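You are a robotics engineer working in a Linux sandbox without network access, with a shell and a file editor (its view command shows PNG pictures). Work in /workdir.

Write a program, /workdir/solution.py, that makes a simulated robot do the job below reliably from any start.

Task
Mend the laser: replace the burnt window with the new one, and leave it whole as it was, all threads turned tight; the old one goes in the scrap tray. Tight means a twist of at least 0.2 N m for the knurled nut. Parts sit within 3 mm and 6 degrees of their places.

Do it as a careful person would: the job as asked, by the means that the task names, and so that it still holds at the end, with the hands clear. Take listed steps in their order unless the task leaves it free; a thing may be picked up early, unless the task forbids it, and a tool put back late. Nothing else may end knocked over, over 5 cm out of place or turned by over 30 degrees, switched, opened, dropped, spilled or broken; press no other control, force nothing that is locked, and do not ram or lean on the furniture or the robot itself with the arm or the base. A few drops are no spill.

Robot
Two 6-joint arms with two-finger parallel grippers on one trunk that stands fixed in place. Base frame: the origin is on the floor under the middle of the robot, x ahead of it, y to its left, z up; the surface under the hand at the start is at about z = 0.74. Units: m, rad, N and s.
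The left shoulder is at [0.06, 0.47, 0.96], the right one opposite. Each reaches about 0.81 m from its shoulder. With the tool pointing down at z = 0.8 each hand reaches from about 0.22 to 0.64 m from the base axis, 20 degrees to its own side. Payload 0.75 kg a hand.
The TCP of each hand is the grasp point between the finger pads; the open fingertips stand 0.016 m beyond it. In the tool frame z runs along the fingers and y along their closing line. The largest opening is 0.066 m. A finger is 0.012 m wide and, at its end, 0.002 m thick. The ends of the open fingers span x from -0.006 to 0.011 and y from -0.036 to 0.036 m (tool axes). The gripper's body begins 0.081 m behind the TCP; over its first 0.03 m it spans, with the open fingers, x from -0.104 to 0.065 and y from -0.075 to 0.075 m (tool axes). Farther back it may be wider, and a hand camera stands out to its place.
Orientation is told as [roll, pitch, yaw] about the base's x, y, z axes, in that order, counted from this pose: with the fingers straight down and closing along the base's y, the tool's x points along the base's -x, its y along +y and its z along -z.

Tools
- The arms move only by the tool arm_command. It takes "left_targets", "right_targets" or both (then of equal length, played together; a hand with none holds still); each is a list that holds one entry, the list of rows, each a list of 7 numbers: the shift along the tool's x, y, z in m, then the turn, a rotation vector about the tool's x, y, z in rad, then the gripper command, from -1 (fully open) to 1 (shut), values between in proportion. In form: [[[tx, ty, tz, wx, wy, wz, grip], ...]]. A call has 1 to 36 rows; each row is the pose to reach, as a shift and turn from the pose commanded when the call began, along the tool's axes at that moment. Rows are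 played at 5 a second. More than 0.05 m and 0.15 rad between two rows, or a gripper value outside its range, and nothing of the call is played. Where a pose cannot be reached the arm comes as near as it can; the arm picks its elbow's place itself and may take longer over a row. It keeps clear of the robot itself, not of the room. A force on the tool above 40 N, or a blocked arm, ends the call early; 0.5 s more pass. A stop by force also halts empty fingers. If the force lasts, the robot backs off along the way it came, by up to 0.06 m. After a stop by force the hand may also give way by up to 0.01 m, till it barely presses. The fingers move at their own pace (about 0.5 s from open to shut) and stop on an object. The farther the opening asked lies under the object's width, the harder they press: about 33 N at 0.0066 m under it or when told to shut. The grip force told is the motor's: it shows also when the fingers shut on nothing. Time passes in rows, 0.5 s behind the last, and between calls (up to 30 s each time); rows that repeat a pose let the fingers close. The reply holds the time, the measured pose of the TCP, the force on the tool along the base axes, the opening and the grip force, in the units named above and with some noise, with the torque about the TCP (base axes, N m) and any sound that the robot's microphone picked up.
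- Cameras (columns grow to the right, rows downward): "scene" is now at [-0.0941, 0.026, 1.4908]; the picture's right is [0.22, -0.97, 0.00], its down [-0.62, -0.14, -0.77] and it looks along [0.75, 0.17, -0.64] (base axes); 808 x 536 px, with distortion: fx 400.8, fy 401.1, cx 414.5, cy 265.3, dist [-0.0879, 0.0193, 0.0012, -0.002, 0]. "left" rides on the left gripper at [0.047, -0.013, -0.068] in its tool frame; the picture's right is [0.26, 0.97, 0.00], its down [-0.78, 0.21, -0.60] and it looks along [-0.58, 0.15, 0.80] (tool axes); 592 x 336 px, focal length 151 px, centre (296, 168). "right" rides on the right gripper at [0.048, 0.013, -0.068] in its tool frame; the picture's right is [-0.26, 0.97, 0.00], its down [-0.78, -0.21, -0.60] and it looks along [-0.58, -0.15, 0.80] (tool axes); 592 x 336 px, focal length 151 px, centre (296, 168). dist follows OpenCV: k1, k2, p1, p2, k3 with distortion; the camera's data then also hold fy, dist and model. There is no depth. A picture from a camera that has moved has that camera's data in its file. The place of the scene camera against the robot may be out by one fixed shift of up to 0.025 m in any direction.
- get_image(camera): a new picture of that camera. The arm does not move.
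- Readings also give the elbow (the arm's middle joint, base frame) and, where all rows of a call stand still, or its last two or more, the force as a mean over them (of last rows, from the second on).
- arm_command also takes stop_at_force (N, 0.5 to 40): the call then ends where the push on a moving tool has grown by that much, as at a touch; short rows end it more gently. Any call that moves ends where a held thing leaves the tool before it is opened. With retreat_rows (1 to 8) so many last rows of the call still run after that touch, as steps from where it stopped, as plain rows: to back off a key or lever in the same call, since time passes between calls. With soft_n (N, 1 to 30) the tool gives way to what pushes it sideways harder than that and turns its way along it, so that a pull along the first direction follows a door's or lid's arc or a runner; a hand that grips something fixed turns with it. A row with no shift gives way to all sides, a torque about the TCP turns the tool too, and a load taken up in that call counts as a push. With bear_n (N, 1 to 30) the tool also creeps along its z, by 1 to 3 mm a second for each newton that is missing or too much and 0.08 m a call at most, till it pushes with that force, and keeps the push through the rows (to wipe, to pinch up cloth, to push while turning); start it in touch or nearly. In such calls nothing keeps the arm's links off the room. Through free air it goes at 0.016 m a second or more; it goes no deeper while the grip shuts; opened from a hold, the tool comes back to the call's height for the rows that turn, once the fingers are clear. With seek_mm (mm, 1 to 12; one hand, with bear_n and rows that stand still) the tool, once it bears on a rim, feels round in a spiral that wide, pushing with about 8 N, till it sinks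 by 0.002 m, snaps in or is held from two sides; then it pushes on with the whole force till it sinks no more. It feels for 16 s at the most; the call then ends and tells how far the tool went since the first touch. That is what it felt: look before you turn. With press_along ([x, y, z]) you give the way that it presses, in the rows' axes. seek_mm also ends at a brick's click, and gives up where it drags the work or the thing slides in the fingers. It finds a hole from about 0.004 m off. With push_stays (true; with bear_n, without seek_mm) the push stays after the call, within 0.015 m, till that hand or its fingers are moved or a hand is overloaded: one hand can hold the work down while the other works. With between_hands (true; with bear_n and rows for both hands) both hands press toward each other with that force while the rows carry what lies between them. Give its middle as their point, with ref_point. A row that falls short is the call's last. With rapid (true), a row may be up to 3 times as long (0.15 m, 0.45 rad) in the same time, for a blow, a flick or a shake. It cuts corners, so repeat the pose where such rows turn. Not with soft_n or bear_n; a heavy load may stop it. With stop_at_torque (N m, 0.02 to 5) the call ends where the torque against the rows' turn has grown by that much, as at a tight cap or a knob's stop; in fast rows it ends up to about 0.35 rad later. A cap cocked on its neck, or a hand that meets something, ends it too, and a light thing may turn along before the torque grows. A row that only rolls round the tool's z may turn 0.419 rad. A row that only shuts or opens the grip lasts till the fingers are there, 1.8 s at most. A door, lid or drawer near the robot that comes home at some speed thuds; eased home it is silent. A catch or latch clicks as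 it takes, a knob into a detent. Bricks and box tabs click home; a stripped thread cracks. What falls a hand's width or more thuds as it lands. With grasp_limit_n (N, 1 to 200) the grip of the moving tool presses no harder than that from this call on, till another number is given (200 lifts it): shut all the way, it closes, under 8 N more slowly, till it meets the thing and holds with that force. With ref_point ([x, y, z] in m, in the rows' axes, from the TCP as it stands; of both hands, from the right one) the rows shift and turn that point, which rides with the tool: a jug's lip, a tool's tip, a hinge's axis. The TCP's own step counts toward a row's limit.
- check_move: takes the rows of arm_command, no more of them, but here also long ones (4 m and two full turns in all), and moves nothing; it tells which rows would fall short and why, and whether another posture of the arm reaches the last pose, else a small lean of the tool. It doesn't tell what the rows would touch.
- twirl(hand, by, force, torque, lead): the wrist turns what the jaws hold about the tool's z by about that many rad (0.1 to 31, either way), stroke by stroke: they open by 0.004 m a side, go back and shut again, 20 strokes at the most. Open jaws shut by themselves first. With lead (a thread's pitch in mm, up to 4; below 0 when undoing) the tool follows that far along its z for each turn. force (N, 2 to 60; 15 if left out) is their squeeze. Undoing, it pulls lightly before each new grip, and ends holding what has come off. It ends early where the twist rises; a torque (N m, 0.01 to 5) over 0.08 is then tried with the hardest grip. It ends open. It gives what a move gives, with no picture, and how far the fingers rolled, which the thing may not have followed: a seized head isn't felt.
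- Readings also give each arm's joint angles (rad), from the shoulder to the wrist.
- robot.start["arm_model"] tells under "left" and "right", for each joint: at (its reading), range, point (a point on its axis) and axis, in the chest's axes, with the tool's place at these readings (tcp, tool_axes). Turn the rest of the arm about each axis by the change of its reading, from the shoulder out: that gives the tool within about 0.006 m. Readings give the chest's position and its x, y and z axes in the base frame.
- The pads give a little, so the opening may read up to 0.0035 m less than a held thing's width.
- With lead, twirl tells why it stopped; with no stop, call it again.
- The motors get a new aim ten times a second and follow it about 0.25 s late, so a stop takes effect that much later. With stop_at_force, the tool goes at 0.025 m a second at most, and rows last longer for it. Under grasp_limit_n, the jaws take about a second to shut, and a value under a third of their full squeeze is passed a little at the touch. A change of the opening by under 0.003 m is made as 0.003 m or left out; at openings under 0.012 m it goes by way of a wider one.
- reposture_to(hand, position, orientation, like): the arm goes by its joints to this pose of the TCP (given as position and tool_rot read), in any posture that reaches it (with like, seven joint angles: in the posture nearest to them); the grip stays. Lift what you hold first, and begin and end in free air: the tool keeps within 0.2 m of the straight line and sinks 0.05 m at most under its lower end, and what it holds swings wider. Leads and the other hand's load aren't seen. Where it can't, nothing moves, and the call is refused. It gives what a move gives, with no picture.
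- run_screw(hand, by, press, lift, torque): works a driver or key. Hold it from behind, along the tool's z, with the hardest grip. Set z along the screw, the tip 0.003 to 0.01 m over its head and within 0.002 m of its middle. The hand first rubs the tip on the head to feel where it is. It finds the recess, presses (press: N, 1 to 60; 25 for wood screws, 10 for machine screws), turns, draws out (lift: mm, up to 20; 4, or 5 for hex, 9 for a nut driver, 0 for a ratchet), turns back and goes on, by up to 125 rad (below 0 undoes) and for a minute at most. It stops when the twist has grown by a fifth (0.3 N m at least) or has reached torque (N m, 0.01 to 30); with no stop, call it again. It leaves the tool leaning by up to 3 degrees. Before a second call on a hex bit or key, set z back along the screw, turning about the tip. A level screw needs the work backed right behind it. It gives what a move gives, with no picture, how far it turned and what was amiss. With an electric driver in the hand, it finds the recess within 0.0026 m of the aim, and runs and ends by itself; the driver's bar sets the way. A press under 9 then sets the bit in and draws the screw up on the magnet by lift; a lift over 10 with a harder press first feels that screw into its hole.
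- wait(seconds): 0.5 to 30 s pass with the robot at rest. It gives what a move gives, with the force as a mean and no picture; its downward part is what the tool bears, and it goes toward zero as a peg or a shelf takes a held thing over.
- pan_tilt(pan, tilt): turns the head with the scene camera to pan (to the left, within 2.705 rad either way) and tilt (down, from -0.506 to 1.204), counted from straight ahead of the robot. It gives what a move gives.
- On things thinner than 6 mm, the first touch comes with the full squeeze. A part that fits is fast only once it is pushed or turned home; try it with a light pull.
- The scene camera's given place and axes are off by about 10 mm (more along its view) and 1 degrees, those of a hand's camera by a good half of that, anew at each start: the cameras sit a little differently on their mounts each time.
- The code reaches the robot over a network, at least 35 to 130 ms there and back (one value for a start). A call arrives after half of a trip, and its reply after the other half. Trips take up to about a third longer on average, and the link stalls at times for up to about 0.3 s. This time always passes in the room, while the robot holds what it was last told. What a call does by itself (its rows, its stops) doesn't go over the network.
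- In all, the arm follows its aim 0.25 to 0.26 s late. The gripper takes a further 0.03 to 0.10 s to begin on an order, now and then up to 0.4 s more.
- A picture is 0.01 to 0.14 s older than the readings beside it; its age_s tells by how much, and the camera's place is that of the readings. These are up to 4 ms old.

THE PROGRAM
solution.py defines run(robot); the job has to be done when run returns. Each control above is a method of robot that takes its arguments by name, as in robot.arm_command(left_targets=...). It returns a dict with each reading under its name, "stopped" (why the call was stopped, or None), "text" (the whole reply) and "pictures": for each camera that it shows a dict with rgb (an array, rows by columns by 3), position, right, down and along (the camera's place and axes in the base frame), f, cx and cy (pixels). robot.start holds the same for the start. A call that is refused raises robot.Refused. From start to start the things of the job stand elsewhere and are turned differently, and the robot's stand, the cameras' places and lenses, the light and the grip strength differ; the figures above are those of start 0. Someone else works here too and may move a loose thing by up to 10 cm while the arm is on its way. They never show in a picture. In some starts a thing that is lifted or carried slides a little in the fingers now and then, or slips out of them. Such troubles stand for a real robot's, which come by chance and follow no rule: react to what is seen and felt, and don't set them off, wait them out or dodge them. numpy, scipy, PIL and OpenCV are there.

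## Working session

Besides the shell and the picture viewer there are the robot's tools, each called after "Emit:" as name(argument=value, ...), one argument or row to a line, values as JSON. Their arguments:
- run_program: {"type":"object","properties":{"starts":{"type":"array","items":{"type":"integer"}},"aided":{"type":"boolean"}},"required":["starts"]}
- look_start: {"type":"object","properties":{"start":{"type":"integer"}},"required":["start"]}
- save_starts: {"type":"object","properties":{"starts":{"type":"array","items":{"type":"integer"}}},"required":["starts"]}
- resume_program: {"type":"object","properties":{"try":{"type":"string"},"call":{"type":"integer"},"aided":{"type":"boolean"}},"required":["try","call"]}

Start 0 reads:
time_s: 0.0
left_position: [0.2654, 0.1169, 1.0956]
left_tool_rot: [0.009, 0.005, -0.003]
left_wrist_force: [0.5, 0.5, -0.5]
left_wrist_torque: [0.04, -0.02, 0.03]
left_width: 0.0661
left_gripper_force: 0.0
left_joint angles: [1.044, 0.19, 0.0, 1.206, 0.0, 1.758, 1.04]
left_elbow: [0.1179, 0.37, 1.243]
right_position: [0.3367, -0.1099, 1.033]
right_tool_rot: [-0.008, 0.005, 0.0]
right_wrist_force: [-0.1, -0.2, 0.2]
right_wrist_torque: [0.0, 0.02, 0.03]
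right_width: 0.0661
right_gripper_force: 0.1
right_joint angles: [0.916, 0.34, 0.0, 1.197, 0.0, 1.614, 0.915]
right_elbow: [0.1549, -0.3461, 1.223]
chest position: [-0.0002, -0.0, 0.96]
chest axes: [[1.0, 0.0, 0.0], [0.0, 1.0, 0.0], [0.0, 0.0, 1.0]]
head pan, tilt: [0.227, 0.696]
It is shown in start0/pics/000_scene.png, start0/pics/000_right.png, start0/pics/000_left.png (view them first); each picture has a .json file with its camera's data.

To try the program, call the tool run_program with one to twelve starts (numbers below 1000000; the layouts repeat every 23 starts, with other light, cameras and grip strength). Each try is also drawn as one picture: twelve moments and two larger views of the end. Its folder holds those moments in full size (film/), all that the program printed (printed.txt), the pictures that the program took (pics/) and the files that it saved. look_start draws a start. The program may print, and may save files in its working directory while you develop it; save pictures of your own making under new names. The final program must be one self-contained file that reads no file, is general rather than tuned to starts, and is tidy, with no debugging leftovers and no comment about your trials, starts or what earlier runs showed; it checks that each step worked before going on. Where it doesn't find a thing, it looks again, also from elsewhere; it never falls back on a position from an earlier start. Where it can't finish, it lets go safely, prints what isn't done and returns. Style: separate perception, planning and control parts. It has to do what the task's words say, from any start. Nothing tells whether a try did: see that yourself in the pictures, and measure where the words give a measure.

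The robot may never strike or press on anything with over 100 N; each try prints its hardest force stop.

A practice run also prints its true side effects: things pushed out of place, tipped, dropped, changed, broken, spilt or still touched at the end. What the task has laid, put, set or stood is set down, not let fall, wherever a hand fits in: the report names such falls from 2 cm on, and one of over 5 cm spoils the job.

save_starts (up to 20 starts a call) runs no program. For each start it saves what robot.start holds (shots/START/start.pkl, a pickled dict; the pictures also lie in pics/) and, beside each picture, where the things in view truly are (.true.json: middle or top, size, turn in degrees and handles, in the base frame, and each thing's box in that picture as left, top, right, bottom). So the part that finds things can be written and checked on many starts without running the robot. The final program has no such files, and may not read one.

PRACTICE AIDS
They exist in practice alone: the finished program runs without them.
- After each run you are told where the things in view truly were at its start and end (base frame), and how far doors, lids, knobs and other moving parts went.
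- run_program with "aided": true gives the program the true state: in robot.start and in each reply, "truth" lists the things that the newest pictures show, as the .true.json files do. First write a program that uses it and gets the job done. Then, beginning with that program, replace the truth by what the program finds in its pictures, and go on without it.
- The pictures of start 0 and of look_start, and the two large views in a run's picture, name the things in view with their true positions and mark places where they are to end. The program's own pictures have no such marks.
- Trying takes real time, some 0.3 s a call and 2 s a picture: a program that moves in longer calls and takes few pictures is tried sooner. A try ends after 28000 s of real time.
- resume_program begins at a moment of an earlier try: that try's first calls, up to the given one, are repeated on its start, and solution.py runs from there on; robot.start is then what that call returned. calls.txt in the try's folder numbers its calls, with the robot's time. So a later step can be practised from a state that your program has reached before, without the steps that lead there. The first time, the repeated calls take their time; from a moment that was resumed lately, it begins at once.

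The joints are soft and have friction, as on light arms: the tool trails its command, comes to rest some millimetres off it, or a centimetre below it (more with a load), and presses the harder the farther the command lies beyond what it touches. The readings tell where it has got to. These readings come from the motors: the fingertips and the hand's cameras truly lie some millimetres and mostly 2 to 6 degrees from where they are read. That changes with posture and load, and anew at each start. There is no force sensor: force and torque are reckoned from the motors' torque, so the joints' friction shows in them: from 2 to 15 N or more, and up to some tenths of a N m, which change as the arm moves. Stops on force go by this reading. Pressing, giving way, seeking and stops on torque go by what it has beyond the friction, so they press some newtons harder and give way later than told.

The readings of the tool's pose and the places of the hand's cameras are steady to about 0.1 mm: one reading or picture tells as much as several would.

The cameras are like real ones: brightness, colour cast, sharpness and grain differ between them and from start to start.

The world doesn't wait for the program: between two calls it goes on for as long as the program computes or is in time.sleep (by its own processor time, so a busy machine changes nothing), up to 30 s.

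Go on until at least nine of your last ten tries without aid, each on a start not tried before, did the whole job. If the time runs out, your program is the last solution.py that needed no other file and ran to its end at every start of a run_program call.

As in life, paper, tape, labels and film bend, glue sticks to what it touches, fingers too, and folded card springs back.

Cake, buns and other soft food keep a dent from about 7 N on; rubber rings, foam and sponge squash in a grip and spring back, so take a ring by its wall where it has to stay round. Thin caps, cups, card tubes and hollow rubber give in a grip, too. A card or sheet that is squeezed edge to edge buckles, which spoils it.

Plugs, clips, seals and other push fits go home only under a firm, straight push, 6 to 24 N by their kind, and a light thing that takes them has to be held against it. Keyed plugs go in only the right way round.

```bash
cd /workdir; ls -laR . | head -50; for f in start0/pics/*.json; do echo $f; cat $f; echo; done; nproc; free -g; python3 -V
```

```text
.:
total 16
drwxr-xr-x  4 agent agent 4096 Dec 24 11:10 .
drwxr-xr-x 22 root  root  4096 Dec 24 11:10 ..
drwxr-xr-x  2 agent agent 4096 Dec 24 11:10 pics
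drwxr-xr-x  3 agent agent 4096 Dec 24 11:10 start0

./pics:
total 8
drwxr-xr-x 2 agent agent 4096 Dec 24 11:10 .
drwxr-xr-x 4 agent agent 4096 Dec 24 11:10 ..

./start0:
total 12
drwxr-xr-x 3 agent agent 4096 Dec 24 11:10 .
drwxr-xr-x 4 agent agent 4096 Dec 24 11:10 ..
drwxr-xr-x 2 agent agent 4096 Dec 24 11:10 pics

./start0/pics:
total 1140
drwxr-xr-x 2 agent agent   4096 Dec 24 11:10 .
drwxr-xr-x 3 agent agent   4096 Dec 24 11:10 ..
-rw-r--r-- 1 agent agent    197 Jan  1  1970 000_left.json
-rw-r--r-- 1 agent agent 235193 Jan  1  1970 000_left.png
-rw-r--r-- 1 agent agent    200 Jan  1  1970 000_right.json
-rw-r--r-- 1 agent agent 289411 Jan  1  1970 000_right.png
-rw-r--r-- 1 agent agent    275 Jan  1  1970 000_scene.json
-rw-r--r-- 1 agent agent 615922 Jan  1  1970 000_scene.png
start0/pics/000_left.json
{"position": [0.2172, 0.1035, 1.1636], "right": [-0.2536, 0.9672, 0.0113], "down": [0.778, 0.1971, 0.5965], "along": [0.5748, 0.1601, -0.8026], "f": 150.8, "cx": 296.0, "cy": 168.0, "age_s": 0.049}
start0/pics/000_right.json
{"position": [0.2905, -0.0981, 1.1011], "right": [0.256, 0.9667, -0.0077], "down": [0.7773, -0.2011, 0.5961], "along": [0.5747, -0.1586, -0.8029], "f": 150.8, "cx": 296.0, "cy": 168.0, "age_s": 0.037}
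start0/pics/000_scene.json
{"position": [-0.0941, 0.026, 1.4908], "right": [0.2245, -0.9745, 0.0], "down": [-0.6249, -0.144, -0.7673], "along": [0.7477, 0.1723, -0.6413], "f": 400.8, "cx": 414.5, "cy": 265.3, "fy": 401.1, "dist": [-0.0879, 0.0193, 0.0012, -0.002, 0], "model": "radial", "age_s": 0.037}
2
               total        used        free      shared  buff/cache   available
Mem:               3           0           3           0           0           3
Swap:              0           0           0
Python 3.13.15
```

View /workdir/start0/pics/000_scene.png

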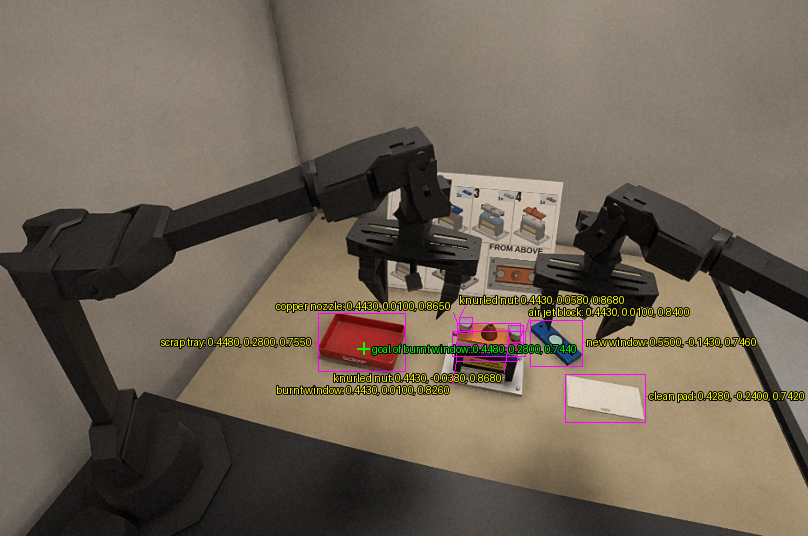

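View /workdir/start0/pics/000_right.png

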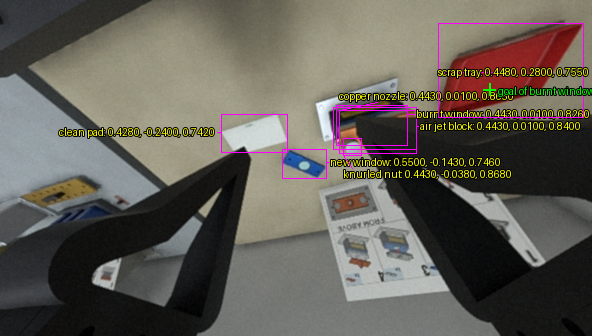

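View /workdir/start0/pics/000_left.png

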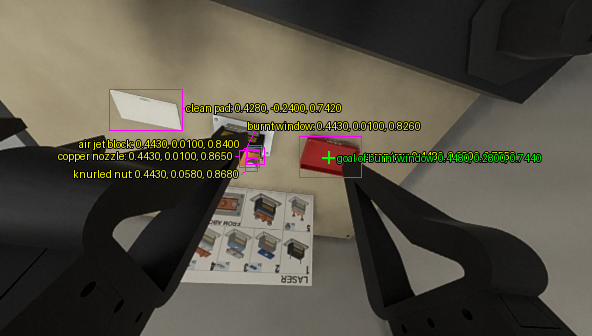

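Emit:
save_starts(
  starts=[0,1,2,3,4,5,6,7,8,9,10,11],
)

```text
shots/0: start.pkl, pics/000_scene.true.json, pics/000_right.true.json, pics/000_left.true.json
shots/1: start.pkl, pics/000_scene.true.json, pics/000_right.true.json, pics/000_left.true.json
shots/2: start.pkl, pics/000_scene.true.json, pics/000_right.true.json, pics/000_left.true.json
shots/3: start.pkl, pics/000_scene.true.json, pics/000_right.true.json, pics/000_left.true.json
shots/4: start.pkl, pics/000_scene.true.json, pics/000_right.true.json, pics/000_left.true.json
shots/5: start.pkl, pics/000_scene.true.json, pics/000_right.true.json, pics/000_left.true.json
shots/6: start.pkl, pics/000_scene.true.json, pics/000_right.true.json, pics/000_left.true.json
shots/7: start.pkl, pics/000_scene.true.json, pics/000_right.true.json, pics/000_left.true.json
shots/8: start.pkl, pics/000_scene.true.json, pics/000_right.true.json, pics/000_left.true.json
shots/9: start.pkl, pics/000_scene.true.json, pics/000_right.true.json, pics/000_left.true.json
shots/10: start.pkl, pics/000_scene.true.json, pics/000_right.true.json, pics/000_left.true.json
shots/11: start.pkl, pics/000_scene.true.json, pics/000_right.true.json, pics/000_left.true.json
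```

Emit:
look_start(
  start=1,
)

```text
time_s: 0.0
left_position: [0.3162, 0.1608, 1.1038]
left_tool_rot: [0.009, 0.005, 0.0]
left_wrist_force: [0.2, 0.5, -0.1]
left_wrist_torque: [-0.06, -0.04, 0.01]
left_width: 0.066
left_gripper_force: 0.0
left_joint angles: [0.88, 0.169, 0.0, 1.208, 0.0, 1.775, 0.878]
left_elbow: [0.1299, 0.3859, 1.2459]
right_position: [0.3317, -0.1249, 1.0328]
right_tool_rot: [-0.009, 0.008, 0.002]
right_wrist_force: [0.4, 0.2, 0.0]
right_wrist_torque: [0.04, -0.01, 0.01]
right_width: 0.066
right_gripper_force: 0.1
right_joint angles: [0.904, 0.284, 0.0, 1.281, 0.002, 1.588, 0.901]
right_elbow: [0.1481, -0.3589, 1.2311]
chest position: [-0.0, -0.0, 0.9601]
chest axes: [[1.0, 0.0, 0.0], [0.0, 1.0, 0.0], [0.0, 0.0, 1.0]]
head pan, tilt: [-0.061, 1.014]
pictures: runs/002_start1/pics/000_scene.png, runs/002_start1/pics/000_right.png, runs/002_start1/pics/000_left.png
```

```bash
cd /workdir; ls -R shots/0; cat shots/0/pics/000_scene.true.json; echo; python3 -c "
import pickle
d=pickle.load(open('shots/0/start.pkl','rb'))
for k,v in d.items():
    if k=='pictures':
        for c,p in v.items(): print(c,{a:(b if a!='rgb' else b.shape) for a,b in p.items()})
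    else: print(k,repr(v))
"
```

```text
shots/0:
pics
start.pkl

shots/0/pics:
000_left.json
000_left.png
000_left.true.json
000_right.json
000_right.png
000_right.true.json
000_scene.json
000_scene.png
000_scene.true.json
{"time_s": 0.0, "things": [{"name": "new window", "centre": [0.55, -0.143, 0.746], "size": [0.12, 0.044, 0.013], "yaw": 44.0, "tilt": 0, "foot_top_z": [0.74, 0.753], "box": [530, 320, 582, 366]}, {"name": "air jet block", "centre": [0.443, 0.01, 0.84], "size": [0.142, 0.044, 0.014], "yaw": -90.0, "tilt": 0, "foot_top_z": [0.833, 0.847], "box": [452, 331, 525, 356]}, {"name": "copper nozzle", "centre": [0.443, 0.01, 0.865], "size": [0.12, 0.044, 0.036], "yaw": -90.0, "tilt": 0, "foot_top_z": [0.847, 0.883], "box": [457, 323, 520, 352]}, {"name": "knurled nut", "centre": [0.443, 0.058, 0.868], "size": [0.026, 0.026, 0.026], "yaw": -90.0, "tilt": 0, "foot_top_z": [0.855, 0.881], "box": [459, 317, 472, 333]}, {"name": "knurled nut", "centre": [0.443, -0.038, 0.868], "size": [0.026, 0.026, 0.026], "yaw": -90.0, "tilt": 0, "foot_top_z": [0.855, 0.881], "box": [508, 325, 523, 342]}, {"name": "burnt window", "centre": [0.443, 0.01, 0.826], "size": [0.12, 0.044, 0.013], "yaw": -90.0, "tilt": 0, "foot_top_z": [0.82, 0.833], "box": [456, 344, 517, 361]}, {"name": "scrap tray", "top": [0.448, 0.28, 0.744], "size": [0.16, 0.1], "yaw": -90.0}, {"name": "clean pad", "centre": [0.428, -0.24, 0.742], "size": [0.15, 0.074, 0.004], "yaw": -90.0, "tilt": 0, "foot_top_z": [0.74, 0.744], "box": [565, 374, 645, 422]}, {"name": "scrap tray", "centre": [0.448, 0.28, 0.755], "size": [0.17, 0.11, 0.03], "yaw": -90.0, "tilt": 0, "foot_top_z": [0.74, 0.77], "box": [318, 313, 405, 371]}]}
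stopped None
text 'time_s: 0.0\nleft_position: [0.2654, 0.1169, 1.0956]\nleft_tool_rot: [0.009, 0.005, -0.003]\nleft_wrist_force: [0.5, 0.5, -0.5]\nleft_wrist_torque: [0.04, -0.02, 0.03]\nleft_width: 0.0661\nleft_gripper_force: 0.0\nleft_joint angles: [1.044, 0.19, 0.0, 1.206, 0.0, 1.758, 1.04]\nleft_elbow: [0.1179, 0.37, 1.243]\nright_position: [0.3367, -0.1099, 1.033]\nright_tool_rot: [-0.008, 0.005, 0.0]\nright_wrist_force: [-0.1, -0.2, 0.2]\nright_wrist_torque: [0.0, 0.02, 0.03]\nright_width: 0.0661\nright_gripper_force: 0.1\nright_joint angles: [0.916, 0.34, 0.0, 1.197, 0.0, 1.614, 0.915]\nright_elbow: [0.1549, -0.3461, 1.223]\nchest position: [-0.0002, -0.0, 0.96]\nchest axes: [[1.0, 0.0, 0.0], [0.0, 1.0, 0.0], [0.0, 0.0, 1.0]]\nhead pan, tilt: [0.227, 0.696]'
time_s 0.0
left_position [0.2654, 0.1169, 1.0956]
left_tool_rot [0.009, 0.005, -0.003]
left_wrist_force [0.5, 0.5, -0.5]
left_wrist_torque [0.04, -0.02, 0.03]
left_width 0.0661
left_gripper_force 0.0
left_joint angles [1.044, 0.19, 0.0, 1.206, 0.0, 1.758, 1.04]
left_elbow [0.1179, 0.37, 1.243]
right_position [0.3367, -0.1099, 1.033]
right_tool_rot [-0.008, 0.005, 0.0]
right_wrist_force [-0.1, -0.2, 0.2]
right_wrist_torque [0.0, 0.02, 0.03]
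right_width 0.0661
right_gripper_force 0.1
right_joint angles [0.916, 0.34, 0.0, 1.197, 0.0, 1.614, 0.915]
right_elbow [0.1549, -0.3461, 1.223]
chest position [-0.0002, -0.0, 0.96]
chest axes [[1.0, 0.0, 0.0], [0.0, 1.0, 0.0], [0.0, 0.0, 1.0]]
head pan, tilt [0.227, 0.696]
scene {'position': array([-0.0941,  0.026 ,  1.4908]), 'right': array([ 0.2245, -0.9745,  0.    ]), 'down': array([-0.6249, -0.144 , -0.7673]), 'along': array([ 0.7477,  0.1723, -0.6413]), 'f': 400.8, 'cx': 414.5, 'cy': 265.3, 'fy': 401.1, 'dist': array([-0.0879,  0.0193,  0.0012, -0.002 ,  0.    ]), 'model': 'radial', 'age_s': 0.037, 'rgb': (536, 808, 3)}
right {'position': array([ 0.2905, -0.0981,  1.1011]), 'right': array([ 0.256 ,  0.9667, -0.0077]), 'down': array([ 0.7773, -0.2011,  0.5961]), 'along': array([ 0.5747, -0.1586, -0.8029]), 'f': 150.8, 'cx': 296.0, 'cy': 168.0, 'age_s': 0.037, 'rgb': (336, 592, 3)}
left {'position': array([0.2172, 0.1035, 1.1636]), 'right': array([-0.2536,  0.9672,  0.0113]), 'down': array([0.778 , 0.1971, 0.5965]), 'along': array([ 0.5748,  0.1601, -0.8026]), 'f': 150.8, 'cx': 296.0, 'cy': 168.0, 'age_s': 0.049, 'rgb': (336, 592, 3)}
arm_model {'left': {'at': [1.04388, 0.19059, 0.0, 1.20567, 0.0007, 1.75667, 1.04057], 'range': [[-3.05433, 3.05433], [-1.81514, 1.22173], [0.0, 0.0], [0.03491, 3.10669], [-3.05433, 3.05433], [-1.8326, 2.19911], [-3.05433, 3.05433]], 'point': [[0.06, 0.47, -0.048], [0.06, 0.47, 0.0], [0.06, 0.47, 0.0], [0.118, 0.3703, 0.2833], [0.217, 0.2001, 0.318], [0.2665, 0.115, 0.3354], [0.2659, 0.116, 0.2307]], 'axis': [[0.0, 0.0, -1.0], [0.8644, 0.5028, 0.0], [0.0, 0.0, 0.0], [0.8644, 0.5028, 0.0], [-0.4952, 0.8512, -0.1738], [0.8645, 0.5027, -0.0007], [0.0063, -0.0094, 0.9999]], 'slides': [False, False, False, False, False, False, False], 'tcp': [0.2653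, 0.1169, 0.1357], 'tool_axes': [[-1.0, 0.0026, 0.0055], [0.0027, 1.0, 0.0094], [-0.0055, 0.0094, -0.9999]]}, 'right': {'at': [0.91595, 0.33999, 0.0, 1.19817, -0.00087, 1.61373, 0.91525], 'range': [[-3.05433, 3.05433], [-1.81514, 1.22173], [0.0, 0.0], [0.03491, 3.10669], [-3.05433, 3.05433], [-1.8326, 2.19911], [-3.05433, 3.05433]], 'point': [[0.06, -0.47, -0.0481], [0.06, -0.47, 0.0], [0.06, -0.47, 0.0], [0.1551, -0.3461, 0.263], [0.2769, -0.1876, 0.2695], [0.3378, -0.1083, 0.2728], [0.3372, -0.1092, 0.168]], 'axis': [[0.0, 0.0, 1.0], [-0.7931, 0.6091, 0.0], [0.0, 0.0, 0.0], [-0.7931, 0.6091, 0.0], [0.6088, 0.7927, 0.0327], [-0.7931, 0.6091, -0.0008], [-0.0056, -0.0086, -0.9999]], 'slides': [False, False, False, False, False, False, False], 'tcp': [0.3367, -0.11, 0.073], 'tool_axes': [[-1.0, 0.0003, 0.0048], [0.0002, 1.0, -0.0086], [-0.0048, -0.0086, -1.0]]}}
```

View /workdir/runs/002_start1/pics/000_scene.png

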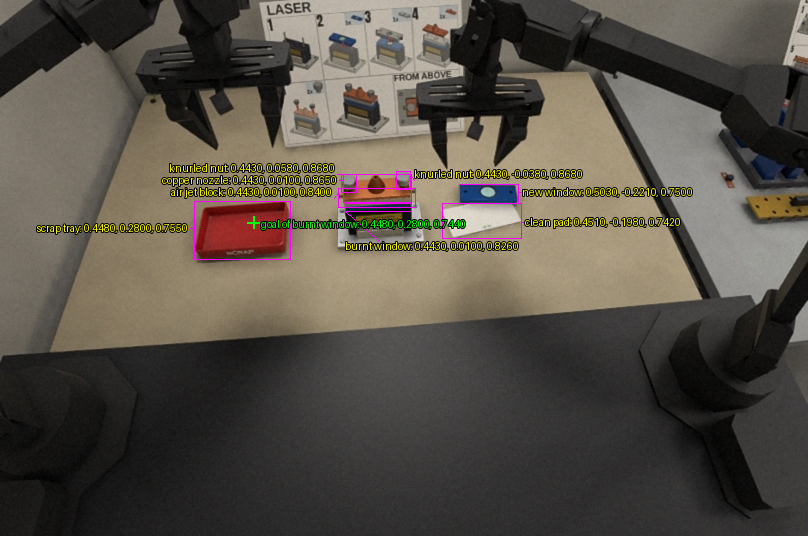

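Emit:
save_starts(
  starts=[12,13,14,15,16,17,18,19,20,21,22],
)

```text
shots/12: start.pkl, pics/000_scene.true.json, pics/000_right.true.json, pics/000_left.true.json
shots/13: start.pkl, pics/000_scene.true.json, pics/000_right.true.json, pics/000_left.true.json
shots/14: start.pkl, pics/000_scene.true.json, pics/000_right.true.json, pics/000_left.true.json
shots/15: start.pkl, pics/000_scene.true.json, pics/000_right.true.json, pics/000_left.true.json
shots/16: start.pkl, pics/000_scene.true.json, pics/000_right.true.json, pics/000_left.true.json
shots/17: start.pkl, pics/000_scene.true.json, pics/000_right.true.json, pics/000_left.true.json
shots/18: start.pkl, pics/000_scene.true.json, pics/000_right.true.json, pics/000_left.true.json
shots/19: start.pkl, pics/000_scene.true.json, pics/000_right.true.json, pics/000_left.true.json
shots/20: start.pkl, pics/000_scene.true.json, pics/000_right.true.json, pics/000_left.true.json
shots/21: start.pkl, pics/000_scene.true.json, pics/000_right.true.json, pics/000_left.true.json
shots/22: start.pkl, pics/000_scene.true.json, pics/000_right.true.json, pics/000_left.true.json
```

```bash
cd /workdir; python3 -c "
import json,pickle
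for s in range(23):
    T={}
    for c in ['scene','left','right']:
        for i,t in enumerate(json.load(open(f'shots/{s}/pics/000_{c}.true.json'))['things']):
            if 'centre' in t: T[(t['name'],tuple(t['centre']))]=t
    d=pickle.load(open(f'shots/{s}/start.pkl','rb'))
    print(s,d['left_position'],d['right_position'],d['head pan, tilt'],d['chest position'], d['pictures']['scene']['f'],d['pictures']['left']['f'])
    for k in sorted(T):
        t=T[k]; print('    ',t['name'],t['centre'],t['size'],t['yaw'],t['tilt'],t['foot_top_z'])
"
```

```text
0 [0.2654, 0.1169, 1.0956] [0.3367, -0.1099, 1.033] [0.227, 0.696] [-0.0002, -0.0, 0.96] 400.8 150.8
     air jet block [0.443, 0.01, 0.84] [0.142, 0.044, 0.014] -90.0 0 [0.833, 0.847]
     burnt window [0.443, 0.01, 0.826] [0.12, 0.044, 0.013] -90.0 0 [0.82, 0.833]
     clean pad [0.428, -0.24, 0.742] [0.15, 0.074, 0.004] -90.0 0 [0.74, 0.744]
     copper nozzle [0.443, 0.01, 0.865] [0.12, 0.044, 0.036] -90.0 0 [0.847, 0.883]
     knurled nut [0.443, -0.038, 0.868] [0.026, 0.026, 0.026] -90.0 0 [0.855, 0.881]
     knurled nut [0.443, 0.058, 0.868] [0.026, 0.026, 0.026] -90.0 0 [0.855, 0.881]
     new window [0.55, -0.143, 0.746] [0.12, 0.044, 0.013] 44.0 0 [0.74, 0.753]
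     scrap tray [0.448, 0.28, 0.755] [0.17, 0.11, 0.03] -90.0 0 [0.74, 0.77]
1 [0.3162, 0.1608, 1.1038] [0.3317, -0.1249, 1.0328] [-0.061, 1.014] [-0.0, -0.0, 0.9601] 443.5 150.8
     air jet block [0.443, 0.01, 0.84] [0.142, 0.044, 0.014] -90.0 0 [0.833, 0.847]
     burnt window [0.443, 0.01, 0.826] [0.12, 0.044, 0.013] -90.0 0 [0.82, 0.833]
     clean pad [0.451, -0.198, 0.742] [0.15, 0.074, 0.004] -79.0 0 [0.74, 0.744]
     copper nozzle [0.443, 0.01, 0.865] [0.12, 0.044, 0.036] -90.0 0 [0.847, 0.883]
     knurled nut [0.443, -0.038, 0.868] [0.026, 0.026, 0.026] -90.0 0 [0.855, 0.881]
     knurled nut [0.443, 0.058, 0.868] [0.026, 0.026, 0.026] -90.0 0 [0.855, 0.881]
     new window [0.503, -0.221, 0.75] [0.12, 0.044, 0.013] -97.0 4 [0.74, 0.759]
     scrap tray [0.448, 0.28, 0.755] [0.17, 0.11, 0.03] -90.0 0 [0.74, 0.77]
2 [0.3282, 0.1337, 1.0332] [0.2732, -0.0969, 1.0679] [0.197, 0.885] [0.0001, 0.0001, 0.96] 375.3 150.8
     air jet block [0.443, 0.01, 0.84] [0.142, 0.044, 0.014] -90.0 0 [0.833, 0.847]
     burnt window [0.443, 0.01, 0.826] [0.12, 0.044, 0.013] -90.0 0 [0.82, 0.833]
     clean pad [0.318, -0.115, 0.742] [0.15, 0.074, 0.004] -92.0 0 [0.74, 0.744]
     copper nozzle [0.443, 0.01, 0.865] [0.12, 0.044, 0.036] -90.0 0 [0.847, 0.883]
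     knurled nut [0.443, -0.038, 0.868] [0.026, 0.026, 0.026] -90.0 0 [0.855, 0.881]
     knurled nut [0.443, 0.058, 0.868] [0.026, 0.026, 0.026] -90.0 0 [0.855, 0.881]
     new window [0.322, -0.173, 0.75] [0.12, 0.044, 0.013] 57.0 0 [0.744, 0.757]
     scrap tray [0.448, 0.28, 0.755] [0.17, 0.11, 0.03] -90.0 0 [0.74, 0.77]
3 [0.2683, 0.1105, 1.0836] [0.2662, -0.1153, 1.1018] [0.271, 0.988] [0.0, 0.0, 0.96] 368.9 150.8
     air jet block [0.443, 0.01, 0.84] [0.142, 0.044, 0.014] -90.0 0 [0.833, 0.847]
     burnt window [0.443, 0.01, 0.826] [0.12, 0.044, 0.013] -90.0 0 [0.82, 0.833]
     clean pad [0.428, -0.24, 0.742] [0.15, 0.074, 0.004] -90.0 0 [0.74, 0.744]
     copper nozzle [0.443, 0.01, 0.865] [0.12, 0.044, 0.036] -90.0 0 [0.847, 0.883]
     knurled nut [0.443, -0.038, 0.868] [0.026, 0.026, 0.026] -90.0 0 [0.855, 0.881]
     knurled nut [0.443, 0.058, 0.868] [0.026, 0.026, 0.026] -90.0 0 [0.855, 0.881]
     new window [0.496, -0.105, 0.746] [0.12, 0.044, 0.013] 8.0 0 [0.74, 0.753]
     scrap tray [0.448, 0.28, 0.755] [0.17, 0.11, 0.03] -90.0 0 [0.74, 0.77]
4 [0.3581, 0.2167, 1.059] [0.3237, -0.1424, 1.0336] [0.003, 0.991] [0.0001, -0.0002, 0.9602] 447.9 150.8
     air jet block [0.443, 0.01, 0.84] [0.142, 0.044, 0.014] -90.0 0 [0.833, 0.847]
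     burnt window [0.443, 0.01, 0.826] [0.12, 0.044, 0.013] -90.0 0 [0.82, 0.833]
     clean pad [0.429, -0.265, 0.742] [0.15, 0.074, 0.004] -99.0 0 [0.74, 0.744]
     copper nozzle [0.443, 0.01, 0.865] [0.12, 0.044, 0.036] -90.0 0 [0.847, 0.883]
     knurled nut [0.443, -0.038, 0.868] [0.026, 0.026, 0.026] -90.0 0 [0.855, 0.881]
     knurled nut [0.443, 0.058, 0.868] [0.026, 0.026, 0.026] -90.0 0 [0.855, 0.881]
     new window [0.439, -0.178, 0.75] [0.12, 0.044, 0.013] 43.0 3 [0.74, 0.759]
     scrap tray [0.448, 0.28, 0.755] [0.17, 0.11, 0.03] -90.0 0 [0.74, 0.77]
5 [0.2986, 0.1904, 1.1336] [0.3398, -0.1002, 1.0332] [0.154, 0.956] [-0.0, 0.0002, 0.96] 345.7 150.8
     air jet block [0.493, 0.11, 0.84] [0.142, 0.044, 0.014] -90.0 0 [0.833, 0.847]
     burnt window [0.493, 0.11, 0.826] [0.12, 0.044, 0.013] -90.0 0 [0.82, 0.833]
     clean pad [0.47, -0.188, 0.742] [0.15, 0.074, 0.004] -123.0 0 [0.74, 0.744]
     copper nozzle [0.493, 0.11, 0.865] [0.12, 0.044, 0.036] -90.0 0 [0.847, 0.883]
     knurled nut [0.493, 0.062, 0.868] [0.026, 0.026, 0.026] -90.0 0 [0.855, 0.881]
     knurled nut [0.493, 0.158, 0.868] [0.026, 0.026, 0.026] -90.0 0 [0.855, 0.881]
     new window [0.42, -0.211, 0.75] [0.12, 0.044, 0.013] -36.0 0 [0.744, 0.757]
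6 [0.4011, 0.3504, 1.1015] [0.3462, -0.0746, 1.0323] [0.169, 0.674] [0.0, 0.0001, 0.96] 424.4 150.8
     air jet block [0.493, 0.11, 0.84] [0.142, 0.044, 0.014] -90.0 0 [0.833, 0.847]
     burnt window [0.493, 0.11, 0.826] [0.12, 0.044, 0.013] -90.0 0 [0.82, 0.833]
     clean pad [0.539, -0.105, 0.742] [0.15, 0.074, 0.004] -58.0 0 [0.74, 0.744]
     copper nozzle [0.493, 0.11, 0.865] [0.12, 0.044, 0.036] -90.0 0 [0.847, 0.883]
     knurled nut [0.493, 0.062, 0.868] [0.026, 0.026, 0.026] -90.0 0 [0.855, 0.881]
     knurled nut [0.493, 0.158, 0.868] [0.026, 0.026, 0.026] -90.0 0 [0.855, 0.881]
     new window [0.533, -0.06, 0.75] [0.12, 0.044, 0.013] -177.0 0 [0.744, 0.757]
     scrap tray [0.498, 0.38, 0.755] [0.17, 0.11, 0.03] -90.0 0 [0.74, 0.77]
7 [0.3227, 0.1459, 1.0333] [0.3276, -0.1332, 1.0334] [0.091, 0.897] [0.0, -0.0001, 0.9599] 425.5 150.8
     air jet block [0.443, 0.01, 0.84] [0.142, 0.044, 0.014] -90.0 0 [0.833, 0.847]
     burnt window [0.443, 0.01, 0.826] [0.12, 0.044, 0.013] -90.0 0 [0.82, 0.833]
     clean pad [0.523, -0.177, 0.742] [0.15, 0.074, 0.004] -89.0 0 [0.74, 0.744]
     copper nozzle [0.443, 0.01, 0.865] [0.12, 0.044, 0.036] -90.0 0 [0.847, 0.883]
     knurled nut [0.443, -0.038, 0.868] [0.026, 0.026, 0.026] -90.0 0 [0.855, 0.881]
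     knurled nut [0.443, 0.058, 0.868] [0.026, 0.026, 0.026] -90.0 0 [0.855, 0.881]
     new window [0.509, -0.223, 0.75] [0.12, 0.044, 0.013] -152.0 0 [0.744, 0.757]
     scrap tray [0.448, 0.28, 0.755] [0.17, 0.11, 0.03] -90.0 0 [0.74, 0.77]
8 [0.3385, 0.3074, 1.1378] [0.3535, -0.0184, 1.0307] [0.34, 1.035] [-0.0, 0.0003, 0.96] 456.4 150.8
     air jet block [0.443, 0.11, 0.84] [0.142, 0.044, 0.014] -90.0 0 [0.833, 0.847]
     burnt window [0.443, 0.11, 0.826] [0.12, 0.044, 0.013] -90.0 0 [0.82, 0.833]
     clean pad [0.428, -0.14, 0.742] [0.15, 0.074, 0.004] -90.0 0 [0.74, 0.744]
     copper nozzle [0.443, 0.11, 0.865] [0.12, 0.044, 0.036] -90.0 0 [0.847, 0.883]
     knurled nut [0.443, 0.062, 0.868] [0.026, 0.026, 0.026] -90.0 0 [0.855, 0.881]
     knurled nut [0.443, 0.158, 0.868] [0.026, 0.026, 0.026] -90.0 0 [0.855, 0.881]
     new window [0.517, -0.035, 0.746] [0.12, 0.044, 0.013] 161.0 0 [0.74, 0.753]
     scrap tray [0.448, 0.38, 0.755] [0.17, 0.11, 0.03] -90.0 0 [0.74, 0.77]
9 [0.2666, 0.1149, 1.0981] [0.3331, -0.1192, 1.0322] [0.325, 0.881] [0.0, 0.0001, 0.96] 442.6 150.8
     air jet block [0.443, 0.01, 0.84] [0.142, 0.044, 0.014] -90.0 0 [0.833, 0.847]
     burnt window [0.443, 0.01, 0.826] [0.12, 0.044, 0.013] -90.0 0 [0.82, 0.833]
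     clean pad [0.428, -0.24, 0.742] [0.15, 0.074, 0.004] -90.0 0 [0.74, 0.744]
     copper nozzle [0.443, 0.01, 0.865] [0.12, 0.044, 0.036] -90.0 0 [0.847, 0.883]
     knurled nut [0.443, -0.038, 0.868] [0.026, 0.026, 0.026] -90.0 0 [0.855, 0.881]
     knurled nut [0.443, 0.058, 0.868] [0.026, 0.026, 0.026] -90.0 0 [0.855, 0.881]
     leaflet [0.652, -0.024, 0.873] [0.42, 0.193, 0.265] -96.0 0 [0.74, 1.005]
     new window [0.34, -0.082, 0.746] [0.12, 0.044, 0.013] -77.0 0 [0.74, 0.753]
     scrap tray [0.448, 0.28, 0.755] [0.17, 0.11, 0.03] -90.0 0 [0.74, 0.77]
10 [0.3183, 0.1558, 1.0334] [0.3356, -0.1129, 1.0531] [-0.024, 0.937] [0.0003, -0.0, 0.9599] 385.0 150.8
     air jet block [0.443, 0.01, 0.84] [0.142, 0.044, 0.014] -90.0 0 [0.833, 0.847]
     burnt window [0.443, 0.01, 0.826] [0.12, 0.044, 0.013] -90.0 0 [0.82, 0.833]
     clean pad [0.356, -0.203, 0.742] [0.15, 0.074, 0.004] -103.0 0 [0.74, 0.744]
     copper nozzle [0.443, 0.01, 0.865] [0.12, 0.044, 0.036] -90.0 0 [0.847, 0.883]
     knurled nut [0.443, -0.038, 0.868] [0.026, 0.026, 0.026] -90.0 0 [0.855, 0.881]
     knurled nut [0.443, 0.058, 0.868] [0.026, 0.026, 0.026] -90.0 0 [0.855, 0.881]
     new window [0.327, -0.259, 0.75] [0.12, 0.044, 0.013] -55.0 0 [0.744, 0.757]
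     scrap tray [0.448, 0.28, 0.755] [0.17, 0.11, 0.03] -90.0 0 [0.74, 0.77]
11 [0.2626, 0.1235, 1.0932] [0.2772, -0.0861, 1.0629] [-0.133, 1.025] [-0.0001, 0.0001, 0.9601] 456.4 150.8
     air jet block [0.443, 0.01, 0.84] [0.142, 0.044, 0.014] -90.0 0 [0.833, 0.847]
     burnt window [0.443, 0.01, 0.826] [0.12, 0.044, 0.013] -90.0 0 [0.82, 0.833]
     clean pad [0.333, -0.21, 0.742] [0.15, 0.074, 0.004] -111.0 0 [0.74, 0.744]
     copper nozzle [0.443, 0.01, 0.865] [0.12, 0.044, 0.036] -90.0 0 [0.847, 0.883]
     knurled nut [0.443, -0.038, 0.868] [0.026, 0.026, 0.026] -90.0 0 [0.855, 0.881]
     knurled nut [0.443, 0.058, 0.868] [0.026, 0.026, 0.026] -90.0 0 [0.855, 0.881]
     new window [0.389, -0.183, 0.75] [0.12, 0.044, 0.013] -59.0 3 [0.74, 0.76]
     scrap tray [0.448, 0.28, 0.755] [0.17, 0.11, 0.03] -90.0 0 [0.74, 0.77]
12 [0.3319, 0.1242, 1.055] [0.2612, -0.1259, 1.1041] [-0.012, 1.077] [0.0, -0.0001, 0.9601] 357.7 150.8
     air jet block [0.443, 0.01, 0.84] [0.142, 0.044, 0.014] -90.0 0 [0.833, 0.847]
     burnt window [0.443, 0.01, 0.826] [0.12, 0.044, 0.013] -90.0 0 [0.82, 0.833]
     copper nozzle [0.443, 0.01, 0.865] [0.12, 0.044, 0.036] -90.0 0 [0.847, 0.883]
     knurled nut [0.443, -0.038, 0.868] [0.026, 0.026, 0.026] -90.0 0 [0.855, 0.881]
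     knurled nut [0.443, 0.058, 0.868] [0.026, 0.026, 0.026] -90.0 0 [0.855, 0.881]
     new window [0.542, -0.178, 0.75] [0.12, 0.044, 0.013] -111.0 0 [0.744, 0.757]
     scrap tray [0.448, 0.28, 0.755] [0.17, 0.11, 0.03] -90.0 0 [0.74, 0.77]
13 [0.3353, 0.1152, 1.0324] [0.3313, -0.1247, 1.033] [0.0, 0.949] [-0.0001, -0.0001, 0.96] 452.9 150.8
     air jet block [0.443, 0.01, 0.84] [0.142, 0.044, 0.014] -90.0 0 [0.833, 0.847]
     burnt window [0.443, 0.01, 0.826] [0.12, 0.044, 0.013] -90.0 0 [0.82, 0.833]
     clean pad [0.362, -0.259, 0.742] [0.15, 0.074, 0.004] -77.0 0 [0.74, 0.744]
     copper nozzle [0.443, 0.01, 0.865] [0.12, 0.044, 0.036] -90.0 0 [0.847, 0.883]
     knurled nut [0.443, -0.038, 0.868] [0.026, 0.026, 0.026] -90.0 0 [0.855, 0.881]
     knurled nut [0.443, 0.058, 0.868] [0.026, 0.026, 0.026] -90.0 0 [0.855, 0.881]
     leaflet [0.697, -0.018, 0.873] [0.42, 0.193, 0.265] -74.0 0 [0.74, 1.005]
     new window [0.403, -0.287, 0.75] [0.12, 0.044, 0.013] 90.0 0 [0.744, 0.757]
     scrap tray [0.448, 0.28, 0.755] [0.17, 0.11, 0.03] -90.0 0 [0.74, 0.77]
14 [0.3352, 0.251, 1.0777] [0.2819, -0.0662, 1.0809] [0.377, 0.735] [0.0, -0.0001, 0.9599] 440.9 150.8
     air jet block [0.493, 0.11, 0.84] [0.142, 0.044, 0.014] -90.0 0 [0.833, 0.847]
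     burnt window [0.493, 0.11, 0.826] [0.12, 0.044, 0.013] -90.0 0 [0.82, 0.833]
     clean pad [0.488, -0.13, 0.742] [0.15, 0.074, 0.004] -92.0 0 [0.74, 0.744]
     copper nozzle [0.493, 0.11, 0.865] [0.12, 0.044, 0.036] -90.0 0 [0.847, 0.883]
     knurled nut [0.493, 0.062, 0.868] [0.026, 0.026, 0.026] -90.0 0 [0.855, 0.881]
     knurled nut [0.493, 0.158, 0.868] [0.026, 0.026, 0.026] -90.0 0 [0.855, 0.881]
     new window [0.549, -0.061, 0.749] [0.12, 0.044, 0.013] -98.0 4 [0.74, 0.757]
     scrap tray [0.498, 0.38, 0.755] [0.17, 0.11, 0.03] -90.0 0 [0.74, 0.77]
15 [0.3202, 0.1513, 1.0335] [0.3198, -0.1521, 1.0337] [0.337, 1.058] [0.0002, -0.0001, 0.9598] 413.1 150.8
     air jet block [0.443, 0.01, 0.84] [0.142, 0.044, 0.014] -90.0 0 [0.833, 0.847]
     burnt window [0.443, 0.01, 0.826] [0.12, 0.044, 0.013] -90.0 0 [0.82, 0.833]
     clean pad [0.394, -0.285, 0.742] [0.15, 0.074, 0.004] -125.0 0 [0.74, 0.744]
     copper nozzle [0.443, 0.01, 0.865] [0.12, 0.044, 0.036] -90.0 0 [0.847, 0.883]
     knurled nut [0.443, -0.038, 0.868] [0.026, 0.026, 0.026] -90.0 0 [0.855, 0.881]
     knurled nut [0.443, 0.058, 0.868] [0.026, 0.026, 0.026] -90.0 0 [0.855, 0.881]
     leaflet [0.698, -0.043, 0.873] [0.42, 0.193, 0.265] -80.0 0 [0.74, 1.005]
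     new window [0.423, -0.187, 0.749] [0.12, 0.044, 0.013] 14.0 7 [0.74, 0.758]
     scrap tray [0.448, 0.28, 0.755] [0.17, 0.11, 0.03] -90.0 0 [0.74, 0.77]
16 [0.3114, 0.1698, 1.0888] [0.3296, -0.1303, 1.0324] [-0.288, 0.827] [-0.0001, 0.0002, 0.9599] 346.9 150.8
     air jet block [0.443, 0.01, 0.84] [0.142, 0.044, 0.014] -90.0 0 [0.833, 0.847]
     burnt window [0.443, 0.01, 0.826] [0.12, 0.044, 0.013] -90.0 0 [0.82, 0.833]
     clean pad [0.428, -0.24, 0.742] [0.15, 0.074, 0.004] -90.0 0 [0.74, 0.744]
     copper nozzle [0.443, 0.01, 0.865] [0.12, 0.044, 0.036] -90.0 0 [0.847, 0.883]
     knurled nut [0.443, -0.038, 0.868] [0.026, 0.026, 0.026] -90.0 0 [0.855, 0.881]
     knurled nut [0.443, 0.058, 0.868] [0.026, 0.026, 0.026] -90.0 0 [0.855, 0.881]
     new window [0.305, -0.217, 0.746] [0.12, 0.044, 0.013] -38.0 0 [0.74, 0.753]
     scrap tray [0.448, 0.28, 0.755] [0.17, 0.11, 0.03] -90.0 0 [0.74, 0.77]
17 [0.3115, 0.1684, 1.0694] [0.2789, -0.0787, 1.0873] [-0.024, 0.782] [0.0001, 0.0, 0.96] 395.4 150.8
     air jet block [0.443, 0.01, 0.84] [0.142, 0.044, 0.014] -90.0 0 [0.833, 0.847]
     burnt window [0.443, 0.01, 0.826] [0.12, 0.044, 0.013] -90.0 0 [0.82, 0.833]
     clean pad [0.321, -0.112, 0.742] [0.15, 0.074, 0.004] -89.0 0 [0.74, 0.744]
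     copper nozzle [0.443, 0.01, 0.865] [0.12, 0.044, 0.036] -90.0 0 [0.847, 0.883]
     knurled nut [0.443, -0.038, 0.868] [0.026, 0.026, 0.026] -90.0 0 [0.855, 0.881]
     knurled nut [0.443, 0.058, 0.868] [0.026, 0.026, 0.026] -90.0 0 [0.855, 0.881]
     new window [0.321, -0.063, 0.75] [0.12, 0.044, 0.013] 114.0 0 [0.744, 0.757]
     scrap tray [0.448, 0.28, 0.755] [0.17, 0.11, 0.03] -90.0 0 [0.74, 0.77]
18 [0.3236, 0.1454, 1.0331] [0.3249, -0.142, 1.0333] [-0.202, 1.025] [-0.0001, 0.0001, 0.9599] 404.9 150.8
     air jet block [0.443, 0.01, 0.84] [0.142, 0.044, 0.014] -90.0 0 [0.833, 0.847]
     burnt window [0.443, 0.01, 0.826] [0.12, 0.044, 0.013] -90.0 0 [0.82, 0.833]
     clean pad [0.428, -0.24, 0.742] [0.15, 0.074, 0.004] -90.0 0 [0.74, 0.744]
     copper nozzle [0.443, 0.01, 0.865] [0.12, 0.044, 0.036] -90.0 0 [0.847, 0.883]
     knurled nut [0.443, -0.038, 0.868] [0.026, 0.026, 0.026] -90.0 0 [0.855, 0.881]
     knurled nut [0.443, 0.058, 0.868] [0.026, 0.026, 0.026] -90.0 0 [0.855, 0.881]
     leaflet [0.713, 0.086, 0.873] [0.42, 0.193, 0.265] -85.0 0 [0.74, 1.005]
     new window [0.302, -0.156, 0.746] [0.12, 0.044, 0.013] -136.0 0 [0.74, 0.753]
     scrap tray [0.448, 0.28, 0.755] [0.17, 0.11, 0.03] -90.0 0 [0.74, 0.77]
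19 [0.3626, 0.2087, 1.0337] [0.3409, -0.096, 1.0321] [0.234, 0.871] [-0.0001, -0.0001, 0.9602] 425.4 150.8
     air jet block [0.443, 0.01, 0.84] [0.142, 0.044, 0.014] -90.0 0 [0.833, 0.847]
     burnt window [0.443, 0.01, 0.826] [0.12, 0.044, 0.013] -90.0 0 [0.82, 0.833]
     clean pad [0.428, -0.24, 0.742] [0.15, 0.074, 0.004] -90.0 0 [0.74, 0.744]
     copper nozzle [0.443, 0.01, 0.865] [0.12, 0.044, 0.036] -90.0 0 [0.847, 0.883]
     knurled nut [0.443, -0.038, 0.868] [0.026, 0.026, 0.026] -90.0 0 [0.855, 0.881]
     knurled nut [0.443, 0.058, 0.868] [0.026, 0.026, 0.026] -90.0 0 [0.855, 0.881]
     new window [0.292, -0.016, 0.746] [0.12, 0.044, 0.013] -58.0 0 [0.74, 0.753]
     scrap tray [0.448, 0.28, 0.755] [0.17, 0.11, 0.03] -90.0 0 [0.74, 0.77]
20 [0.287, 0.2082, 1.1453] [0.3538, -0.0206, 1.031] [0.595, 0.894] [-0.0001, -0.0001, 0.9601] 417.6 150.8
     air jet block [0.443, 0.11, 0.84] [0.142, 0.044, 0.014] -90.0 0 [0.833, 0.847]
     burnt window [0.443, 0.11, 0.826] [0.12, 0.044, 0.013] -90.0 0 [0.82, 0.833]
     clean pad [0.428, -0.14, 0.742] [0.15, 0.074, 0.004] -90.0 0 [0.74, 0.744]
     copper nozzle [0.443, 0.11, 0.865] [0.12, 0.044, 0.036] -90.0 0 [0.847, 0.883]
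     knurled nut [0.443, 0.062, 0.868] [0.026, 0.026, 0.026] -90.0 0 [0.855, 0.881]
     knurled nut [0.443, 0.158, 0.868] [0.026, 0.026, 0.026] -90.0 0 [0.855, 0.881]
     leaflet [0.684, -0.012, 0.873] [0.42, 0.193, 0.265] -92.0 0 [0.74, 1.005]
     new window [0.312, -0.013, 0.746] [0.12, 0.044, 0.013] -138.0 0 [0.74, 0.753]
21 [0.4199, 0.3203, 1.0644] [0.285, -0.0536, 1.0969] [0.515, 0.853] [0.0002, 0.0002, 0.9601] 455.1 150.8
     air jet block [0.493, 0.11, 0.84] [0.142, 0.044, 0.014] -90.0 0 [0.833, 0.847]
     burnt window [0.493, 0.11, 0.826] [0.12, 0.044, 0.013] -90.0 0 [0.82, 0.833]
     clean pad [0.337, -0.055, 0.742] [0.15, 0.074, 0.004] -94.0 0 [0.74, 0.744]
     copper nozzle [0.493, 0.11, 0.865] [0.12, 0.044, 0.036] -90.0 0 [0.847, 0.883]
     knurled nut [0.493, 0.062, 0.868] [0.026, 0.026, 0.026] -90.0 0 [0.855, 0.881]
     knurled nut [0.493, 0.158, 0.868] [0.026, 0.026, 0.026] -90.0 0 [0.855, 0.881]
     new window [0.333, -0.001, 0.75] [0.12, 0.044, 0.013] -123.0 0 [0.744, 0.757]
     scrap tray [0.498, 0.38, 0.755] [0.17, 0.11, 0.03] -90.0 0 [0.74, 0.77]
22 [0.3287, 0.1322, 1.033] [0.3157, -0.1608, 1.0335] [-0.276, 1.019] [-0.0, 0.0003, 0.9601] 382.3 150.8
     air jet block [0.443, 0.01, 0.84] [0.142, 0.044, 0.014] -90.0 0 [0.833, 0.847]
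     burnt window [0.443, 0.01, 0.826] [0.12, 0.044, 0.013] -90.0 0 [0.82, 0.833]
     clean pad [0.409, -0.257, 0.742] [0.15, 0.074, 0.004] -104.0 0 [0.74, 0.744]
     copper nozzle [0.443, 0.01, 0.865] [0.12, 0.044, 0.036] -90.0 0 [0.847, 0.883]
     knurled nut [0.443, -0.038, 0.868] [0.026, 0.026, 0.026] -90.0 0 [0.855, 0.881]
     knurled nut [0.443, 0.058, 0.868] [0.026, 0.026, 0.026] -90.0 0 [0.855, 0.881]
     leaflet [0.674, -0.11, 0.873] [0.42, 0.193, 0.265] -83.0 0 [0.74, 1.005]
     new window [0.438, -0.294, 0.75] [0.12, 0.044, 0.013] 135.0 3 [0.74, 0.761]
     scrap tray [0.448, 0.28, 0.755] [0.17, 0.11, 0.03] -90.0 0 [0.74, 0.77]
```

```bash
cd /workdir; python3 -c "
from PIL import Image
import pickle
W=Image.new('RGB',(808*3,536*4))
for k in range(2):
  W=Image.new('RGB',(808*3,536*4))
  for i in range(12):
    s=k*12+i
    if s>22: break
    d=pickle.load(open(f'shots/{s}/start.pkl','rb'))
    W.paste(Image.fromarray(d['pictures']['scene']['rgb']),(808*(i%3),536*(i//3)))
  W.save(f'pics/all{k}.png')
"
```

```text
(no output)
```

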